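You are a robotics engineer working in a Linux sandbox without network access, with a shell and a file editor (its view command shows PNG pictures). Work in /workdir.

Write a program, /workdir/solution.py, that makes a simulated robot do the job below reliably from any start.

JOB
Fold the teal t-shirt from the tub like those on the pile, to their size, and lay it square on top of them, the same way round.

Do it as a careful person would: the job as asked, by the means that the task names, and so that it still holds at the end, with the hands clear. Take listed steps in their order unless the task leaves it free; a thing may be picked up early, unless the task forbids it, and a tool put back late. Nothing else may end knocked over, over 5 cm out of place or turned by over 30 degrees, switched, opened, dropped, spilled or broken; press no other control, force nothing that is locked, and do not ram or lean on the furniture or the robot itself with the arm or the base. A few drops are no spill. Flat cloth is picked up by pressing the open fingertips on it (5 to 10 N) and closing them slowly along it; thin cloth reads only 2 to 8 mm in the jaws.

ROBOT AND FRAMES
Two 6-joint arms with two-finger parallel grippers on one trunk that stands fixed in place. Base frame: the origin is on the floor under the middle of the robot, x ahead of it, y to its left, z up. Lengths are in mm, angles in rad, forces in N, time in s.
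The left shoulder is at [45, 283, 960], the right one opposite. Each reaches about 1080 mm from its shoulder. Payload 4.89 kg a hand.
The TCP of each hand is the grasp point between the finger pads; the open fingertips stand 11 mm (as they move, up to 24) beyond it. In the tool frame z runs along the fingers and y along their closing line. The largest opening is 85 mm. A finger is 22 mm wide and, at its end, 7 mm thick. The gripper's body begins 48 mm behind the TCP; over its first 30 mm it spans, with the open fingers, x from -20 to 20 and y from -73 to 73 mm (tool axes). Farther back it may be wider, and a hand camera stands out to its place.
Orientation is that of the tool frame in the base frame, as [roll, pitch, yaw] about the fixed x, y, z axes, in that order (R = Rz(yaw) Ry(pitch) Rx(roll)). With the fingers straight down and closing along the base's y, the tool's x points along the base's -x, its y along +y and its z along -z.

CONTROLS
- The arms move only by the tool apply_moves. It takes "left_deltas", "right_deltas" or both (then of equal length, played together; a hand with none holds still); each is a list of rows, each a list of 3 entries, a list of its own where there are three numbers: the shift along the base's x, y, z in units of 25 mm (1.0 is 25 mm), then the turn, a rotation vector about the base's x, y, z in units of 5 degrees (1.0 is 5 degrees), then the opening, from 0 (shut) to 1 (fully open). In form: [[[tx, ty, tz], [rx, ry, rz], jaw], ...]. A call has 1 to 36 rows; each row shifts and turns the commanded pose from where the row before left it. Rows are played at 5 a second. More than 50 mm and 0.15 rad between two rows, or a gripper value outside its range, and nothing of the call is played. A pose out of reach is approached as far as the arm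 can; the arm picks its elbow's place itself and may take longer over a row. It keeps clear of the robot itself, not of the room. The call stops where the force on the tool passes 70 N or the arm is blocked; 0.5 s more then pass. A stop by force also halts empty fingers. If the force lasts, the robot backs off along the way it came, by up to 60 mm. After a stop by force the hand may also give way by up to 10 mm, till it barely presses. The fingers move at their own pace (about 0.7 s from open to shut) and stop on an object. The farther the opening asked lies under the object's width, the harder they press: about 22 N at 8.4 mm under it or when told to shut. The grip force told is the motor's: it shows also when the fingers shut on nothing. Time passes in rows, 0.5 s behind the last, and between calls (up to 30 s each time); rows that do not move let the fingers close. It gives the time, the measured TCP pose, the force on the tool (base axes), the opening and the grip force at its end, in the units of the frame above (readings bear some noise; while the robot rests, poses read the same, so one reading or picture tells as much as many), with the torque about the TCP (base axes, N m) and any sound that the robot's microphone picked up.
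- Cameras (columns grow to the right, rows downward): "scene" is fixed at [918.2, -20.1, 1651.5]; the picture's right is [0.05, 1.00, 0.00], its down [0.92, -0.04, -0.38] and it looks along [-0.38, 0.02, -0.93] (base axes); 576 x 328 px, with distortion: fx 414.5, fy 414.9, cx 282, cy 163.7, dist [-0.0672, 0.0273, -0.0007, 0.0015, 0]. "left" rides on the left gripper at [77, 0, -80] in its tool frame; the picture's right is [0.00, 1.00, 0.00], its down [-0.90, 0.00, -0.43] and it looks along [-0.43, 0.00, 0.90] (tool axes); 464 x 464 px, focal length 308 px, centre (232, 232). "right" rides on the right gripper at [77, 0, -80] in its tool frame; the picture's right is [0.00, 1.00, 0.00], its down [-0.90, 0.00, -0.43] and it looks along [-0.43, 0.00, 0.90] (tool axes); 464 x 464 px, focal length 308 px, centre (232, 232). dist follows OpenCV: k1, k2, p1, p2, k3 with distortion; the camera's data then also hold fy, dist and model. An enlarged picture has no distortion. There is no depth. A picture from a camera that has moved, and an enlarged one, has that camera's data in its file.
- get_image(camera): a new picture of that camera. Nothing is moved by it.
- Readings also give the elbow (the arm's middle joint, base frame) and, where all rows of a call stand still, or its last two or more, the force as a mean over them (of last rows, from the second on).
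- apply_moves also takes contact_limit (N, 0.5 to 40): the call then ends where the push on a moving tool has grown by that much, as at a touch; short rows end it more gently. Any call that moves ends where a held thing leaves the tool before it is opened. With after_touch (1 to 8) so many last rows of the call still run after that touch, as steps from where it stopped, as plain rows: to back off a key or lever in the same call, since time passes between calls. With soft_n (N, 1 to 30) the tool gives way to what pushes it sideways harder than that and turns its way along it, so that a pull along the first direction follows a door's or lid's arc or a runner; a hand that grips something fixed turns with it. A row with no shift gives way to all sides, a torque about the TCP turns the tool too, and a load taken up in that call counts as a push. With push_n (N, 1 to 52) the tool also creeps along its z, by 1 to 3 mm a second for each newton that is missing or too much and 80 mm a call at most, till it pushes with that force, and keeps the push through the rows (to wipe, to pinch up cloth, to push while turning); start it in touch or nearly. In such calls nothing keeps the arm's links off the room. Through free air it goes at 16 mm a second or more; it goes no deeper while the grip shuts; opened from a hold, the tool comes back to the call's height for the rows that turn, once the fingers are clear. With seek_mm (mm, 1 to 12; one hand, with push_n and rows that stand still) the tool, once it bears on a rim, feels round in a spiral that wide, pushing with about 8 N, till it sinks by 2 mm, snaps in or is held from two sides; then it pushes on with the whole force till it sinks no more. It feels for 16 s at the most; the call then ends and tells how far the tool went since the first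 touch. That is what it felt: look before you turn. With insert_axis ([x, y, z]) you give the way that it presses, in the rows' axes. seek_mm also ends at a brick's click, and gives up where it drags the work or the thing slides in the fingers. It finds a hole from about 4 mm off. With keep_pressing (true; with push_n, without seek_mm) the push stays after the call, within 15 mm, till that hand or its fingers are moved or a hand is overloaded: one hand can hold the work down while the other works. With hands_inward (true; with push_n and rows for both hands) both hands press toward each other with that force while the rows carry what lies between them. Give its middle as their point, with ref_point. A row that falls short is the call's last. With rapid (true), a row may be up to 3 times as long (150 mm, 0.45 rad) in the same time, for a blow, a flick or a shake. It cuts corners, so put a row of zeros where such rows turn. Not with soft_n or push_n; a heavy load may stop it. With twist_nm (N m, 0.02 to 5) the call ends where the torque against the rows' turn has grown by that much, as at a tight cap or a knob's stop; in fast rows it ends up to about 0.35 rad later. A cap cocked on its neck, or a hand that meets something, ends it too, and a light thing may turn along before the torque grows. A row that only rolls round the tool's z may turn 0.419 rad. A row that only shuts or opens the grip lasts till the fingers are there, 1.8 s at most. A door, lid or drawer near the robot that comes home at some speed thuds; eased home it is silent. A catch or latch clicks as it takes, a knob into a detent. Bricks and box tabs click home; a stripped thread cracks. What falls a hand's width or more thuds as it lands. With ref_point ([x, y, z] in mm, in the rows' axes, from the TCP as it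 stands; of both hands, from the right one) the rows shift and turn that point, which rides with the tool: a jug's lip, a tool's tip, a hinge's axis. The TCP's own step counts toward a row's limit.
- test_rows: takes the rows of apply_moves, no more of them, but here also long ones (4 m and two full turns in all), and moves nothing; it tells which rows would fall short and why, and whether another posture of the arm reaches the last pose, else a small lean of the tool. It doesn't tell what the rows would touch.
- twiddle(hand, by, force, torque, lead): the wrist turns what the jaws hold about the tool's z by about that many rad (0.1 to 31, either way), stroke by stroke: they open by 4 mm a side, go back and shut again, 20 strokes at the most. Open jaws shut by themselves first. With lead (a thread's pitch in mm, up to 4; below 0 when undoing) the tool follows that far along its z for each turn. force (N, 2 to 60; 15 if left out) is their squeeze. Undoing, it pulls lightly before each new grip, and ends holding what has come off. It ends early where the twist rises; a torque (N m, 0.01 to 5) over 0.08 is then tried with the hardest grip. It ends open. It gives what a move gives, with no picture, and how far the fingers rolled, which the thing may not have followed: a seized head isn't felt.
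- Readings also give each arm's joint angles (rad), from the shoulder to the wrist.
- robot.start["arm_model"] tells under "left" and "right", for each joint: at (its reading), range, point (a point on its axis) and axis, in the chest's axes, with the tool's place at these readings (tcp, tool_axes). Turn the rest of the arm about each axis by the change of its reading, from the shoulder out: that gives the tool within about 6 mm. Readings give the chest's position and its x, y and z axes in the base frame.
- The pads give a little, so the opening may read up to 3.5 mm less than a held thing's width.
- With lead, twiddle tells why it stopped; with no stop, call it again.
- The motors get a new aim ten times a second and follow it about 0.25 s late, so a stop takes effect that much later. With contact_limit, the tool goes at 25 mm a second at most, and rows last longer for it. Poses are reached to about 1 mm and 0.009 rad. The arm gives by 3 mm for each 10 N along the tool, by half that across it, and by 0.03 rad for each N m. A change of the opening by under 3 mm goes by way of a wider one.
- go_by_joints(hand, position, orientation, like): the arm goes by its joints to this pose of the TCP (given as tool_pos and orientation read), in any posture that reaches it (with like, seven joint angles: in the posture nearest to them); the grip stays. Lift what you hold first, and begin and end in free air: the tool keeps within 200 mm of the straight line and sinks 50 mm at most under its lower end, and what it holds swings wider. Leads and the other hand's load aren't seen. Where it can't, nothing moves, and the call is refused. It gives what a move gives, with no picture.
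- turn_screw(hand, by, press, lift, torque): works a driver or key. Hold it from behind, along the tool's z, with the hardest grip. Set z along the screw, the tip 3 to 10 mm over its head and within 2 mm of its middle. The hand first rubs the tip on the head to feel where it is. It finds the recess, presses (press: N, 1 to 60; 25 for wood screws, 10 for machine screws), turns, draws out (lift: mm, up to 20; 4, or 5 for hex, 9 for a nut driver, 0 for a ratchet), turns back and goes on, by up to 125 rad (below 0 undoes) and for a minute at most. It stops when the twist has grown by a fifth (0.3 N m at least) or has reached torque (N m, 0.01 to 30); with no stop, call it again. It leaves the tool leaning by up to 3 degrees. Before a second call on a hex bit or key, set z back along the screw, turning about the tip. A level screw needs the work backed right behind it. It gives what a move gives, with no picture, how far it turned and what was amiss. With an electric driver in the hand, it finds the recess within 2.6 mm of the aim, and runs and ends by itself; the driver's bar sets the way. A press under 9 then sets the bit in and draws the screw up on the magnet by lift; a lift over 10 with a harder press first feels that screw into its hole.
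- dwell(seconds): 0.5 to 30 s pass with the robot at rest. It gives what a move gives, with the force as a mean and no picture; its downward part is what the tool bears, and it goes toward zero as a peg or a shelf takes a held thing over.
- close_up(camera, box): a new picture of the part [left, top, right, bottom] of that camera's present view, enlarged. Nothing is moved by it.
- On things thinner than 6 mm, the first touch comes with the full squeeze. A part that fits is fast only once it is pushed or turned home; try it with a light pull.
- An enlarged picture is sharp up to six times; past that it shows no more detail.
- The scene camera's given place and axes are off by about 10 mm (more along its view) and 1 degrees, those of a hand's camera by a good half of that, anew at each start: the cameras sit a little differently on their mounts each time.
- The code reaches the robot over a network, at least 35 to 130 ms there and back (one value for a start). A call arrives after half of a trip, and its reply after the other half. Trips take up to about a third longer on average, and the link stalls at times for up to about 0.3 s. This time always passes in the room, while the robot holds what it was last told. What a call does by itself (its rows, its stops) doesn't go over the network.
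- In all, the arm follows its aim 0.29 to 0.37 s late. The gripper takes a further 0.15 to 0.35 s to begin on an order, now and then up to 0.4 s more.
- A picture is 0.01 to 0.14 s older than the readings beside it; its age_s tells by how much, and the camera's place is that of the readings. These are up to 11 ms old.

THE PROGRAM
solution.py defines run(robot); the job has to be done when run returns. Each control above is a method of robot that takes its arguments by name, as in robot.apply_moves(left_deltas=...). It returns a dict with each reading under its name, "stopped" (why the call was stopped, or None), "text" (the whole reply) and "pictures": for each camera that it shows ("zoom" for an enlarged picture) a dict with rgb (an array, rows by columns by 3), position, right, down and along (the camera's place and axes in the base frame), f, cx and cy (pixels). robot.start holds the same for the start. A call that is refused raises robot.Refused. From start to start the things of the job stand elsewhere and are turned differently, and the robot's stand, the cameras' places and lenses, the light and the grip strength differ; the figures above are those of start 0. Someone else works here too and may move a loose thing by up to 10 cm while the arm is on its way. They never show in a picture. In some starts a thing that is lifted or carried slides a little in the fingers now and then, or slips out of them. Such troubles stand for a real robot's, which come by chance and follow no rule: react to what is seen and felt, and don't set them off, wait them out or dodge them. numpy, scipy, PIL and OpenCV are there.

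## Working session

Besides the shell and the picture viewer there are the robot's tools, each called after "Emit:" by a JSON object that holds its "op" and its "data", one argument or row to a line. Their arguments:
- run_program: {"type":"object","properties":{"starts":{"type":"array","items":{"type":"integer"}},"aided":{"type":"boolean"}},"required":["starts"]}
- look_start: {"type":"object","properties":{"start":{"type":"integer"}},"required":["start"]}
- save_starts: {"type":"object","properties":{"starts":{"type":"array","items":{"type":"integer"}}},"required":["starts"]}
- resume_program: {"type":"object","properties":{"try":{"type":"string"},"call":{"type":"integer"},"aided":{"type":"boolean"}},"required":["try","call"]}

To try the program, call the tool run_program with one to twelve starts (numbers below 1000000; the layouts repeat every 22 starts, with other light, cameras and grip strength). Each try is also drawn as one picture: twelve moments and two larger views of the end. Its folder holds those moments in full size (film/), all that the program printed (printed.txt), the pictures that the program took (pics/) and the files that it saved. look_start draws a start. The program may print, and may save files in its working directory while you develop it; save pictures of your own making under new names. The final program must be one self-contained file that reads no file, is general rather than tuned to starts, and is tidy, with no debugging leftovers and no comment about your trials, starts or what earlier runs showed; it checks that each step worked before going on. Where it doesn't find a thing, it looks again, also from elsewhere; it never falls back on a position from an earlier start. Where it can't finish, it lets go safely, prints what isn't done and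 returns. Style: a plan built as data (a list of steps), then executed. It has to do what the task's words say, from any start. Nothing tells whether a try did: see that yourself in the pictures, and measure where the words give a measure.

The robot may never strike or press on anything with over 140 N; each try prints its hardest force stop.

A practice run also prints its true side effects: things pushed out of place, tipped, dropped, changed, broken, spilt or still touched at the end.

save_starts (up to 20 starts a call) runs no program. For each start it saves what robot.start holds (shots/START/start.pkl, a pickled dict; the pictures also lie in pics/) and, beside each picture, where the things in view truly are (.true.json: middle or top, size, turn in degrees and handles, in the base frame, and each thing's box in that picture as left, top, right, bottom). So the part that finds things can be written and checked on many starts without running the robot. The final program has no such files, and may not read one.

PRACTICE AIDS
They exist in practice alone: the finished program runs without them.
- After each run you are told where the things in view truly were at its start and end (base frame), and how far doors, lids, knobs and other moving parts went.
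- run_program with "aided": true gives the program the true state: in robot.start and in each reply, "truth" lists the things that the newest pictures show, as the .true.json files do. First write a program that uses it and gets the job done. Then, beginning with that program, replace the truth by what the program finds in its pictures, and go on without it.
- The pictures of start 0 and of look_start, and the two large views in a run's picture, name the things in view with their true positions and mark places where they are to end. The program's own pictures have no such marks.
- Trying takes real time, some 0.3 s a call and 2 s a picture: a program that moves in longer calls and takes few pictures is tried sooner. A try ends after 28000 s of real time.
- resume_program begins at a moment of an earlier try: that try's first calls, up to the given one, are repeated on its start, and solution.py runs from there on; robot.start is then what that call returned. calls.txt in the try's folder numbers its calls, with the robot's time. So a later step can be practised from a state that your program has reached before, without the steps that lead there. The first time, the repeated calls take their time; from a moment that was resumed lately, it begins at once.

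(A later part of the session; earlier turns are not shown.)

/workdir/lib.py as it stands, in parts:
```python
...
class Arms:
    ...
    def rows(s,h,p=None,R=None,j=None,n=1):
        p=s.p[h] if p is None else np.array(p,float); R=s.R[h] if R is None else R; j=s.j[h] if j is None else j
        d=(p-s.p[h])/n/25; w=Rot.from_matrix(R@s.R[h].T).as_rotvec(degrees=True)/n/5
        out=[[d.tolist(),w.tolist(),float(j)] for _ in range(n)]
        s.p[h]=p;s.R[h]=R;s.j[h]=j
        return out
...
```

View /workdir/runs/019_start13/film.png

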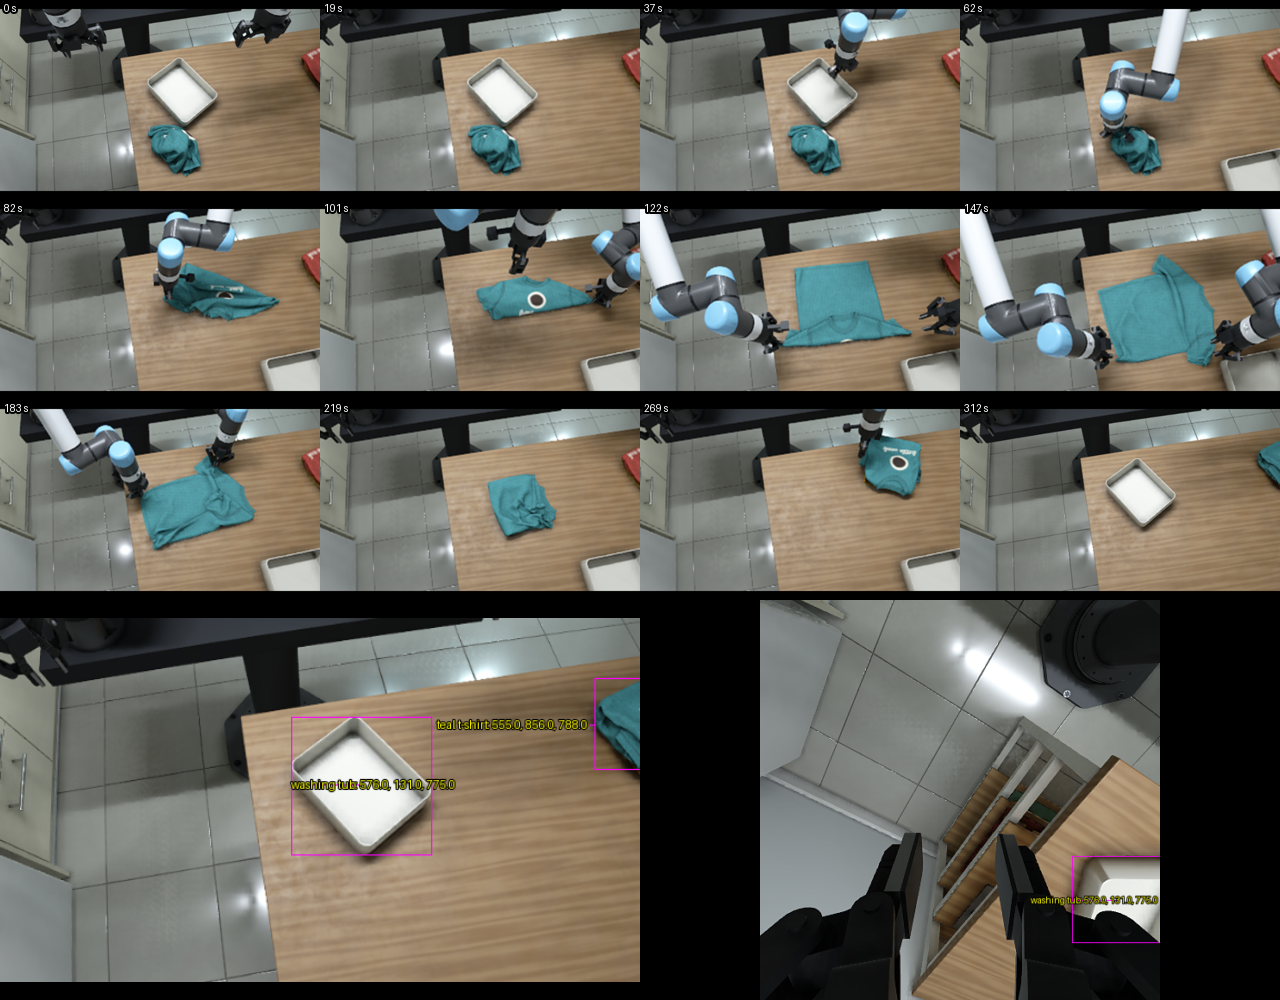

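```bash
cd /workdir; for k in 0 1 3 5 7 8 9 12 13 19 20 21; do echo $k $(grep '^#' runs/019_start$k/log.txt | grep real | tail -1 | cut -c1-40) $(cat runs/019_start$k/printed.txt | head -3); done; grep -h TOP runs/019_start*/log.txt | sed 's/.*{.name/{name/' | cut -c1-420; ls pics; ls -la runs/019_start13
```

```text
0 #134 t=368.1 real=2983 n=5 l=[448,377,11
1 #125 t=337.5 real=2729 n=5 l=[450,331,11
3 #99 t=264.4 real=2452 n=6 l=[707,330,892
5 #124 t=342.9 real=2818 n=5 l=[448,528,11
7 #99 t=260.8 real=2133 n=6 l=[805,715,893
8 #134 t=397.5 real=3102 n=12 l=[450,625,1
9 #99 t=260.4 real=2441 n=6 l=[806,616,892
12 #111 t=310.3 real=2917 n=6 l=[743,711,89
13 #116 t=312.5 real=2770 n=5 l=[452,375,11
19 #126 t=348.4 real=2960 n=6 l=[448,180,11
20 #125 t=339.2 real=2736 n=7 l=[448,279,11
21 #116 t=307.6 real=2623 n=6 l=[449,430,11
{name': 'teal t-shirt', 'centre': [426.0, 474.0, 792.0], 'corners': [[288.0, 402.0, 792.0], [526.0, 364.0, 793.0], [572.0, 542.0, 775.0], [352.0, 603.0, 794.0]], 'top_z': 815.0, 'own_corners': [[531.0, 573.0, 761.0], [471.0, 352.0, 783.0], [451.0, 365.0, 800.0], [465.0, 419.0, 804.0]], 'lies_open': 0.33, 'neck': [555.0, 440.0, 775.0]}
{name': 'teal t-shirt', 'centre': [458.0, 857.0, 788.0], 'corners': [[341.0, 951.0, 777.0], [357.0, 741.0, 798.0], [590.0, 793.0, 793.0], [572.0, 958.0, 758.0]], 'top_z': 815.0, 'own_corners': [[536.0, 958.0, 751.0], [547.0, 761.0, 785.0], [520.0, 767.0, 802.0], [514.0, 822.0, 803.0]], 'lies_open': 0.32, 'neck': [590.0, 873.0, 772.0]}
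{name': 'teal t-shirt', 'centre': [435.0, 442.0, 794.0], 'corners': [[290.0, 388.0, 798.0], [546.0, 328.0, 778.0], [597.0, 495.0, 773.0], [383.0, 577.0, 799.0]], 'top_z': 819.0, 'own_corners': [[540.0, 509.0, 761.0], [412.0, 336.0, 776.0], [442.0, 319.0, 776.0], [447.0, 393.0, 810.0]], 'lies_open': 0.32, 'neck': [571.0, 404.0, 771.0]}
{name': 'teal t-shirt', 'centre': [456.0, 851.0, 792.0], 'corners': [[314.0, 887.0, 788.0], [421.0, 698.0, 787.0], [611.0, 876.0, 775.0], [506.0, 1009.0, 760.0]], 'top_z': 818.0, 'own_corners': [[480.0, 963.0, 746.0], [532.0, 759.0, 783.0], [562.0, 783.0, 782.0], [503.0, 833.0, 810.0]], 'lies_open': 0.31, 'neck': [563.0, 941.0, 768.0]}
{name': 'teal t-shirt', 'centre': [484.0, 484.0, 789.0], 'corners': [[335.0, 413.0, 783.0], [562.0, 342.0, 788.0], [654.0, 512.0, 773.0], [439.0, 632.0, 781.0]], 'top_z': 812.0, 'own_corners': [[601.0, 589.0, 742.0], [470.0, 364.0, 765.0], [469.0, 356.0, 769.0], [511.0, 444.0, 792.0]], 'lies_open': 0.36, 'neck': [619.0, 436.0, 772.0]}
{name': 'teal t-shirt', 'centre': [555.0, 856.0, 788.0], 'corners': [[422.0, 934.0, 767.0], [492.0, 702.0, 781.0], [709.0, 809.0, 789.0], [657.0, 992.0, 763.0]], 'top_z': 813.0, 'own_corners': [[602.0, 973.0, 742.0], [630.0, 750.0, 773.0], [633.0, 746.0, 779.0], [600.0, 845.0, 790.0]], 'lies_open': 0.35, 'neck': [685.0, 916.0, 770.0]}
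{name': 'teal t-shirt', 'centre': [420.0, 384.0, 789.0], 'corners': [[290.0, 481.0, 802.0], [352.0, 228.0, 779.0], [528.0, 262.0, 746.0], [525.0, 515.0, 772.0]], 'top_z': 818.0, 'own_corners': [[472.0, 518.0, 778.0], [479.0, 300.0, 779.0], [526.0, 279.0, 744.0], [461.0, 390.0, 798.0]], 'lies_open': 0.36, 'neck': [557.0, 417.0, 767.0]}
{name': 'teal t-shirt', 'centre': [376.0, 696.0, 787.0], 'corners': [[240.0, 595.0, 777.0], [413.0, 540.0, 745.0], [530.0, 763.0, 771.0], [305.0, 843.0, 799.0]], 'top_z': 816.0, 'own_corners': [[485.0, 790.0, 775.0], [385.0, 591.0, 778.0], [421.0, 555.0, 745.0], [413.0, 682.0, 798.0]], 'lies_open': 0.36, 'neck': [513.0, 661.0, 765.0]}
{name': 'teal t-shirt', 'centre': [433.0, 406.0, 791.0], 'corners': [[301.0, 306.0, 775.0], [521.0, 283.0, 794.0], [566.0, 483.0, 784.0], [353.0, 535.0, 790.0]], 'top_z': 817.0, 'own_corners': [[523.0, 485.0, 746.0], [469.0, 278.0, 775.0], [470.0, 338.0, 789.0], [484.0, 388.0, 790.0]], 'lies_open': 0.34, 'neck': [554.0, 366.0, 775.0]}
{name': 'teal t-shirt', 'centre': [441.0, 769.0, 788.0], 'corners': [[314.0, 846.0, 767.0], [376.0, 612.0, 784.0], [562.0, 663.0, 775.0], [523.0, 899.0, 770.0]], 'top_z': 816.0, 'own_corners': [[490.0, 863.0, 750.0], [537.0, 665.0, 783.0], [505.0, 728.0, 789.0], [493.0, 779.0, 790.0]], 'lies_open': 0.34, 'neck': [566.0, 794.0, 773.0]}
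{name': 'teal t-shirt', 'centre': [494.0, 475.0, 793.0], 'corners': [[367.0, 389.0, 794.0], [547.0, 348.0, 793.0], [620.0, 570.0, 777.0], [427.0, 600.0, 792.0]], 'top_z': 820.0, 'own_corners': [[585.0, 553.0, 742.0], [542.0, 358.0, 791.0], [510.0, 334.0, 776.0], [526.0, 440.0, 803.0]], 'lies_open': 0.3, 'neck': [616.0, 467.0, 783.0]}
{name': 'teal t-shirt', 'centre': [602.0, 970.0, 787.0], 'corners': [[493.0, 860.0, 799.0], [680.0, 854.0, 787.0], [721.0, 1063.0, 758.0], [517.0, 1077.0, 759.0]], 'top_z': 819.0, 'own_corners': [[671.0, 1031.0, 745.0], [673.0, 862.0, 785.0], [642.0, 828.0, 787.0], [638.0, 946.0, 801.0]], 'lies_open': 0.3, 'neck': [726.0, 990.0, 783.0]}
{name': 'teal t-shirt', 'centre': [430.0, 485.0, 791.0], 'corners': [[295.0, 388.0, 789.0], [470.0, 337.0, 760.0], [580.0, 555.0, 780.0], [361.0, 606.0, 794.0]], 'top_z': 826.0, 'own_corners': [[561.0, 535.0, 753.0], [468.0, 346.0, 764.0], [429.0, 346.0, 796.0], [468.0, 439.0, 804.0]], 'lies_open': 0.31, 'neck': [556.0, 502.0, 782.0]}
{name': 'teal t-shirt', 'centre': [502.0, 906.0, 787.0], 'corners': [[379.0, 796.0, 800.0], [558.0, 744.0, 768.0], [644.0, 984.0, 764.0], [425.0, 1018.0, 768.0]], 'top_z': 823.0, 'own_corners': [[629.0, 950.0, 749.0], [554.0, 753.0, 770.0], [517.0, 769.0, 794.0], [545.0, 868.0, 803.0]], 'lies_open': 0.31, 'neck': [628.0, 938.0, 783.0]}
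{name': 'teal t-shirt', 'centre': [516.0, 1009.0, 786.0], 'corners': [[395.0, 899.0, 801.0], [574.0, 844.0, 768.0], [658.0, 1088.0, 762.0], [437.0, 1118.0, 761.0]], 'top_z': 822.0, 'own_corners': [[644.0, 1051.0, 747.0], [570.0, 853.0, 772.0], [532.0, 869.0, 792.0], [560.0, 973.0, 802.0]], 'lies_open': 0.31, 'neck': [642.0, 1044.0, 783.0]}
{name': 'teal t-shirt', 'centre': [406.0, 529.0, 795.0], 'corners': [[275.0, 449.0, 791.0], [511.0, 435.0, 791.0], [530.0, 638.0, 759.0], [338.0, 651.0, 800.0]], 'top_z': 821.0, 'own_corners': [[524.0, 618.0, 755.0], [462.0, 440.0, 783.0], [404.0, 438.0, 790.0], [454.0, 521.0, 789.0]], 'lies_open': 0.3, 'neck': [521.0, 489.0, 781.0]}
{name': 'teal t-shirt', 'centre': [443.0, 1160.0, 794.0], 'corners': [[319.0, 1067.0, 795.0], [561.0, 1082.0, 792.0], [579.0, 1249.0, 748.0], [359.0, 1271.0, 783.0]], 'top_z': 821.0, 'own_corners': [[554.0, 1239.0, 759.0], [513.0, 1081.0, 783.0], [455.0, 1069.0, 791.0], [491.0, 1159.0, 789.0]], 'lies_open': 0.29, 'neck': [564.0, 1137.0, 780.0]}
m.png
m0.png
m1.png
m2.png
m3.png
total 1364
drwxr-xr-x   2 agent agent    4096 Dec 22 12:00 .
drwxr-xr-x 127 agent agent    4096 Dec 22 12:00 ..
-rw-r--r--   1 agent agent    2577 Jan  1  1970 calls.txt
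-rw-r--r--   1 agent agent 1299270 Jan  1  1970 film.png
-rw-r--r--   1 agent agent   18804 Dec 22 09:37 log.txt
-rw-r--r--   1 agent agent       0 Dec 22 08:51 printed.txt
-rw-r--r--   1 agent agent   61204 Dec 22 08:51 solution.py
```

```bash
cd /workdir; cat > films.py <<'E'
import cv2,sys,numpy as np
run=sys.argv[1]; rows=[]
for k in sys.argv[2:]:
    im=cv2.imread(f'runs/{run}_start{k}/film.png'); t=[im[r*200:(r+1)*200,c*320+40:(c+1)*320] for r in(1,2) for c in range(4)]
    t=[im[r*200:(r+1)*200,c*320:(c+1)*320] for r in(1,2) for c in range(4)][1:7]
    row=np.hstack(t).copy(); cv2.putText(row,k,(60,16),0,.6,(0,255,255),2); rows.append(row)
cv2.imwrite('pics/m.png',np.vstack(rows))
E
python3 films.py 019 0 1 3 5 7 8 9 12 19 20 21; for k in 3 9; do sed -n '/STAGE lay the shirt flat/,/PRINT/p' runs/019_start$k/log.txt | cut -c1-250 | sed 's/real=[0-9]* //; s/F=[^ ]* //g; s/stopped.*(\[/([/'; done
```

```text
STAGE lay the shirt flat t 129.1
#54 t=131.8 n=10 l=[488,79,1273] w=84.7 r=[429,-459,1102] w=34.4  ([[671,-177,742],[686,4,754],[724,356,741],[385,7,741],[486,270,742]],773,0.62)
#55 pic left
BODY fill 0.80 [408,175] way -9.0 334x370 A 110 blunt [92, 4] stray [15, 25] slv [56, 117] print 1195
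STAGE side False True
#56 t=135.4 n=14 l=[392,26,820] w=42.9 r=[680,-157,820] w=42.2  ([[671,-177,742],[686,4,754],[724,356,741],[385,7,741],[486,270,742]],773,0.62)
#57 t=136.7 n=3 l=[394,28,772] w=42.9 r=[678,-161,773] w=42.2  ([[672,-177,742],[686,4,754],[724,356,741],[384,7,741],[486,270,742]],773,0.62)
#58 t=145.0 n=7 push_n l=[395,27,766] w=4.2 r=[678,-161,764] w=3.2  ([[680,-174,741],[686,4,754],[715,362,741],[381,24,740],[479,260,742]],776,0.6)
#59 t=149.3 n=18 l=[275,329,1235] w=4.2 r=[246,-3,1236] w=3.2  ([[247,1,1209],[275,-25,1018],[298,188,756],[273,301,1223],[241,302,967]],1257,0.12)
#60 t=151.5 n=10 contact_limit l=[277,358,1235] w=4.2 r=[244,-31,1234] w=3.2 stopped in row 4 (left hand): the force on the tool changed  stopped in row 4 (left hand): the force on the tool changed by as much as was a
#61 t=156.2 n=19 l=[743,298,774] w=4.2 r=[724,-62,776] w=3.2  ([[724,-64,749],[578,-32,742],[313,196,748],[754,279,753],[532,347,742]],792,0.68)
#62 t=158.7 n=6 l=[743,300,890] w=34.2 r=[725,-62,891] w=33.8  ([[834,-29,750],[582,-33,742],[313,196,748],[751,278,763],[532,348,742]],775,0.73)
#63 t=161.4 n=10 l=[486,77,1272] w=85.3 r=[432,-461,1103] w=33.8  ([[834,-29,750],[582,-33,742],[313,196,748],[751,278,763],[532,348,742]],775,0.73)
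#64 pic left
BODY fill 0.80 [422,317] way -39.0 540x352 A 130 blunt [97, 2] stray [16, 13] slv [19, 12] print 0
STAGE side False False
#65 t=164.4 n=10 l=[811,-23,818] w=42.4 r=[334,185,817] w=43.1  ([[834,-29,750],[582,-33,742],[313,196,748],[751,278,763],[532,348,742]],775,0.73)
#66 t=165.7 n=3 l=[810,-20,773] w=42.4 r=[334,184,772] w=43.1  ([[834,-29,750],[582,-33,742],[312,197,748],[751,278,763],[532,348,742]],775,0.73)
#67 t=170.2 n=7 push_n l=[812,-22,767] w=4.2 r=[332,184,768] w=3.7  ([[831,-33,753],[582,-33,742],[306,191,744],[750,279,764],[527,347,742]],775,0.71)
#68 t=175.5 n=23 l=[289,456,1234] w=4.2 r=[240,-67,1234] w=3.7  ([[288,429,1232],[277,240,1016],[246,-33,1225],[263,305,906],[235,51,996]],1235,0.13)
#69 t=176.8 n=3 contact_limit l=[290,468,1234] w=4.2 r=[239,-78,1234] w=3.7  ([[289,441,1232],[275,241,1027],[245,-45,1225],[259,304,917],[231,52,1008]],1235,0.14)
#70 t=181.6 n=20 l=[750,416,774] w=4.2 r=[720,-105,778] w=3.7  ([[756,392,761],[595,226,741],[725,-75,759],[473,306,751],[534,34,742]],773,0.58)
#71 t=184.6 n=6 l=[749,416,888] w=34.4 r=[721,-105,892] w=34.7  ([[778,464,773],[596,234,741],[727,-94,759],[471,310,751],[541,41,742]],773,0.58)
#72 t=187.3 n=10 l=[489,76,1275] w=85.3 r=[429,-461,1103] w=34.7  ([[778,464,773],[596,234,741],[727,-94,759],[471,310,751],[541,41,742]],773,0.58)
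#73 pic left
BODY fill 0.86 [589,346] way -72.0 468x301 A 98 blunt [17, 32] stray [16, 119] slv [-48, -14] print 0
PRINT Could not lay the shirt flat: the shirt will not lie flat
STAGE lay the shirt flat t 264.4
TIME LIMIT
STAGE lay the shirt flat t 123.4
#54 t=126.0 n=10 l=[577,334,1273] w=84.9 r=[430,-205,1102] w=34.4  ([[772,83,746],[814,277,750],[798,612,751],[500,260,748],[593,527,742]],785,0.61)
#55 pic left
BODY fill 0.80 [515,427] way -6.0 319x366 A 108 blunt [96, 9] stray [17, 27] slv [47, 132] print 1170
STAGE side False True
#56 t=128.9 n=10 l=[505,276,819] w=42.8 r=[773,101,819] w=42.5  ([[772,83,746],[814,277,750],[798,612,751],[500,260,748],[593,527,742]],785,0.61)
#57 t=130.2 n=3 l=[506,277,773] w=42.8 r=[773,101,774] w=42.5  ([[772,83,746],[814,277,750],[798,612,751],[500,260,748],[593,527,742]],785,0.61)
#58 t=134.4 n=7 push_n l=[506,276,766] w=3.8 r=[772,101,764] w=3.5  ([[776,81,743],[814,276,750],[831,636,753],[492,272,746],[589,518,742]],781,0.6)
#59 t=138.7 n=18 l=[365,574,1235] w=3.5 r=[339,262,1235] w=3.5  ([[338,261,1206],[340,257,1004],[364,443,742],[363,549,1230],[285,555,973]],1250,0.11)
#60 t=141.3 n=10 contact_limit l=[368,612,1234] w=3.5 r=[334,224,1235] w=3.5 stopped in row 5 (left hand): the force on the tool changed  stopped in row 5 (left hand): the force on the tool changed by as much as was as
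#61 t=145.4 n=17 l=[842,556,777] w=3.5 r=[812,193,775] w=3.5  ([[811,186,747],[649,231,742],[391,442,741],[843,534,764],[619,599,742]],785,0.67)
#62 t=148.3 n=6 l=[842,558,892] w=33.5 r=[813,193,891] w=33.9  ([[817,201,774],[649,231,742],[391,442,741],[843,532,783],[620,599,742]],786,0.69)
#63 t=151.3 n=11 l=[575,332,1274] w=85.2 r=[430,-205,1102] w=33.9  ([[817,201,774],[649,231,742],[391,442,741],[843,532,783],[620,599,742]],786,0.69)
#64 pic left
BODY fill 0.81 [499,563] way -39.0 511x349 A 123 blunt [100, 5] stray [18, 12] slv [32, -7] print 0
STAGE side False False
#65 t=154.1 n=10 l=[848,212,818] w=42.2 r=[404,426,817] w=42.7  ([[817,201,774],[649,231,742],[391,442,741],[843,532,783],[620,599,742]],786,0.69)
#66 t=155.8 n=5 l=[850,204,772] w=42.7 r=[401,434,773] w=42.7  ([[819,197,746],[649,231,742],[391,442,741],[843,532,783],[620,599,742]],786,0.69)
#67 t=160.8 n=7 push_n l=[851,206,767] w=4.1 r=[403,434,767] w=3.8  ([[846,193,749],[649,231,742],[397,433,744],[843,532,783],[620,599,742]],786,0.67)
#68 t=166.2 n=23 l=[376,679,1235] w=4.1 r=[331,188,1233] w=3.8  ([[373,658,1232],[378,508,978],[330,195,1210],[341,558,873],[315,301,993]],1236,0.19)
#69 t=168.1 n=5 contact_limit l=[378,707,1235] w=4.1 r=[329,159,1233] w=3.8  ([[374,686,1232],[368,501,1007],[328,166,1211],[341,557,893],[320,297,1003]],1236,0.15)
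#70 t=172.4 n=18 l=[849,675,777] w=4.1 r=[810,151,775] w=3.8  ([[851,656,768],[665,514,742],[810,151,752],[531,581,747],[596,310,742]],774,0.65)
#71 t=174.9 n=6 l=[850,675,891] w=33.9 r=[811,151,892] w=34.7  ([[864,727,758],[666,514,742],[813,156,747],[531,581,747],[597,311,742]],766,0.67)
#72 t=177.3 n=8 l=[577,334,1274] w=85.3 r=[430,-204,1102] w=34.7  ([[864,727,758],[666,514,742],[813,156,747],[531,581,747],[597,311,742]],766,0.67)
#73 pic left
BODY fill 0.84 [671,627] way -72.0 494x347 A 112 blunt [34, 31] stray [15, 57] slv [-71, -10] print 0
PRINT Could not lay the shirt flat: the shirt will not lie flat
STAGE lay the shirt flat t 260.4
TIME LIMIT
```

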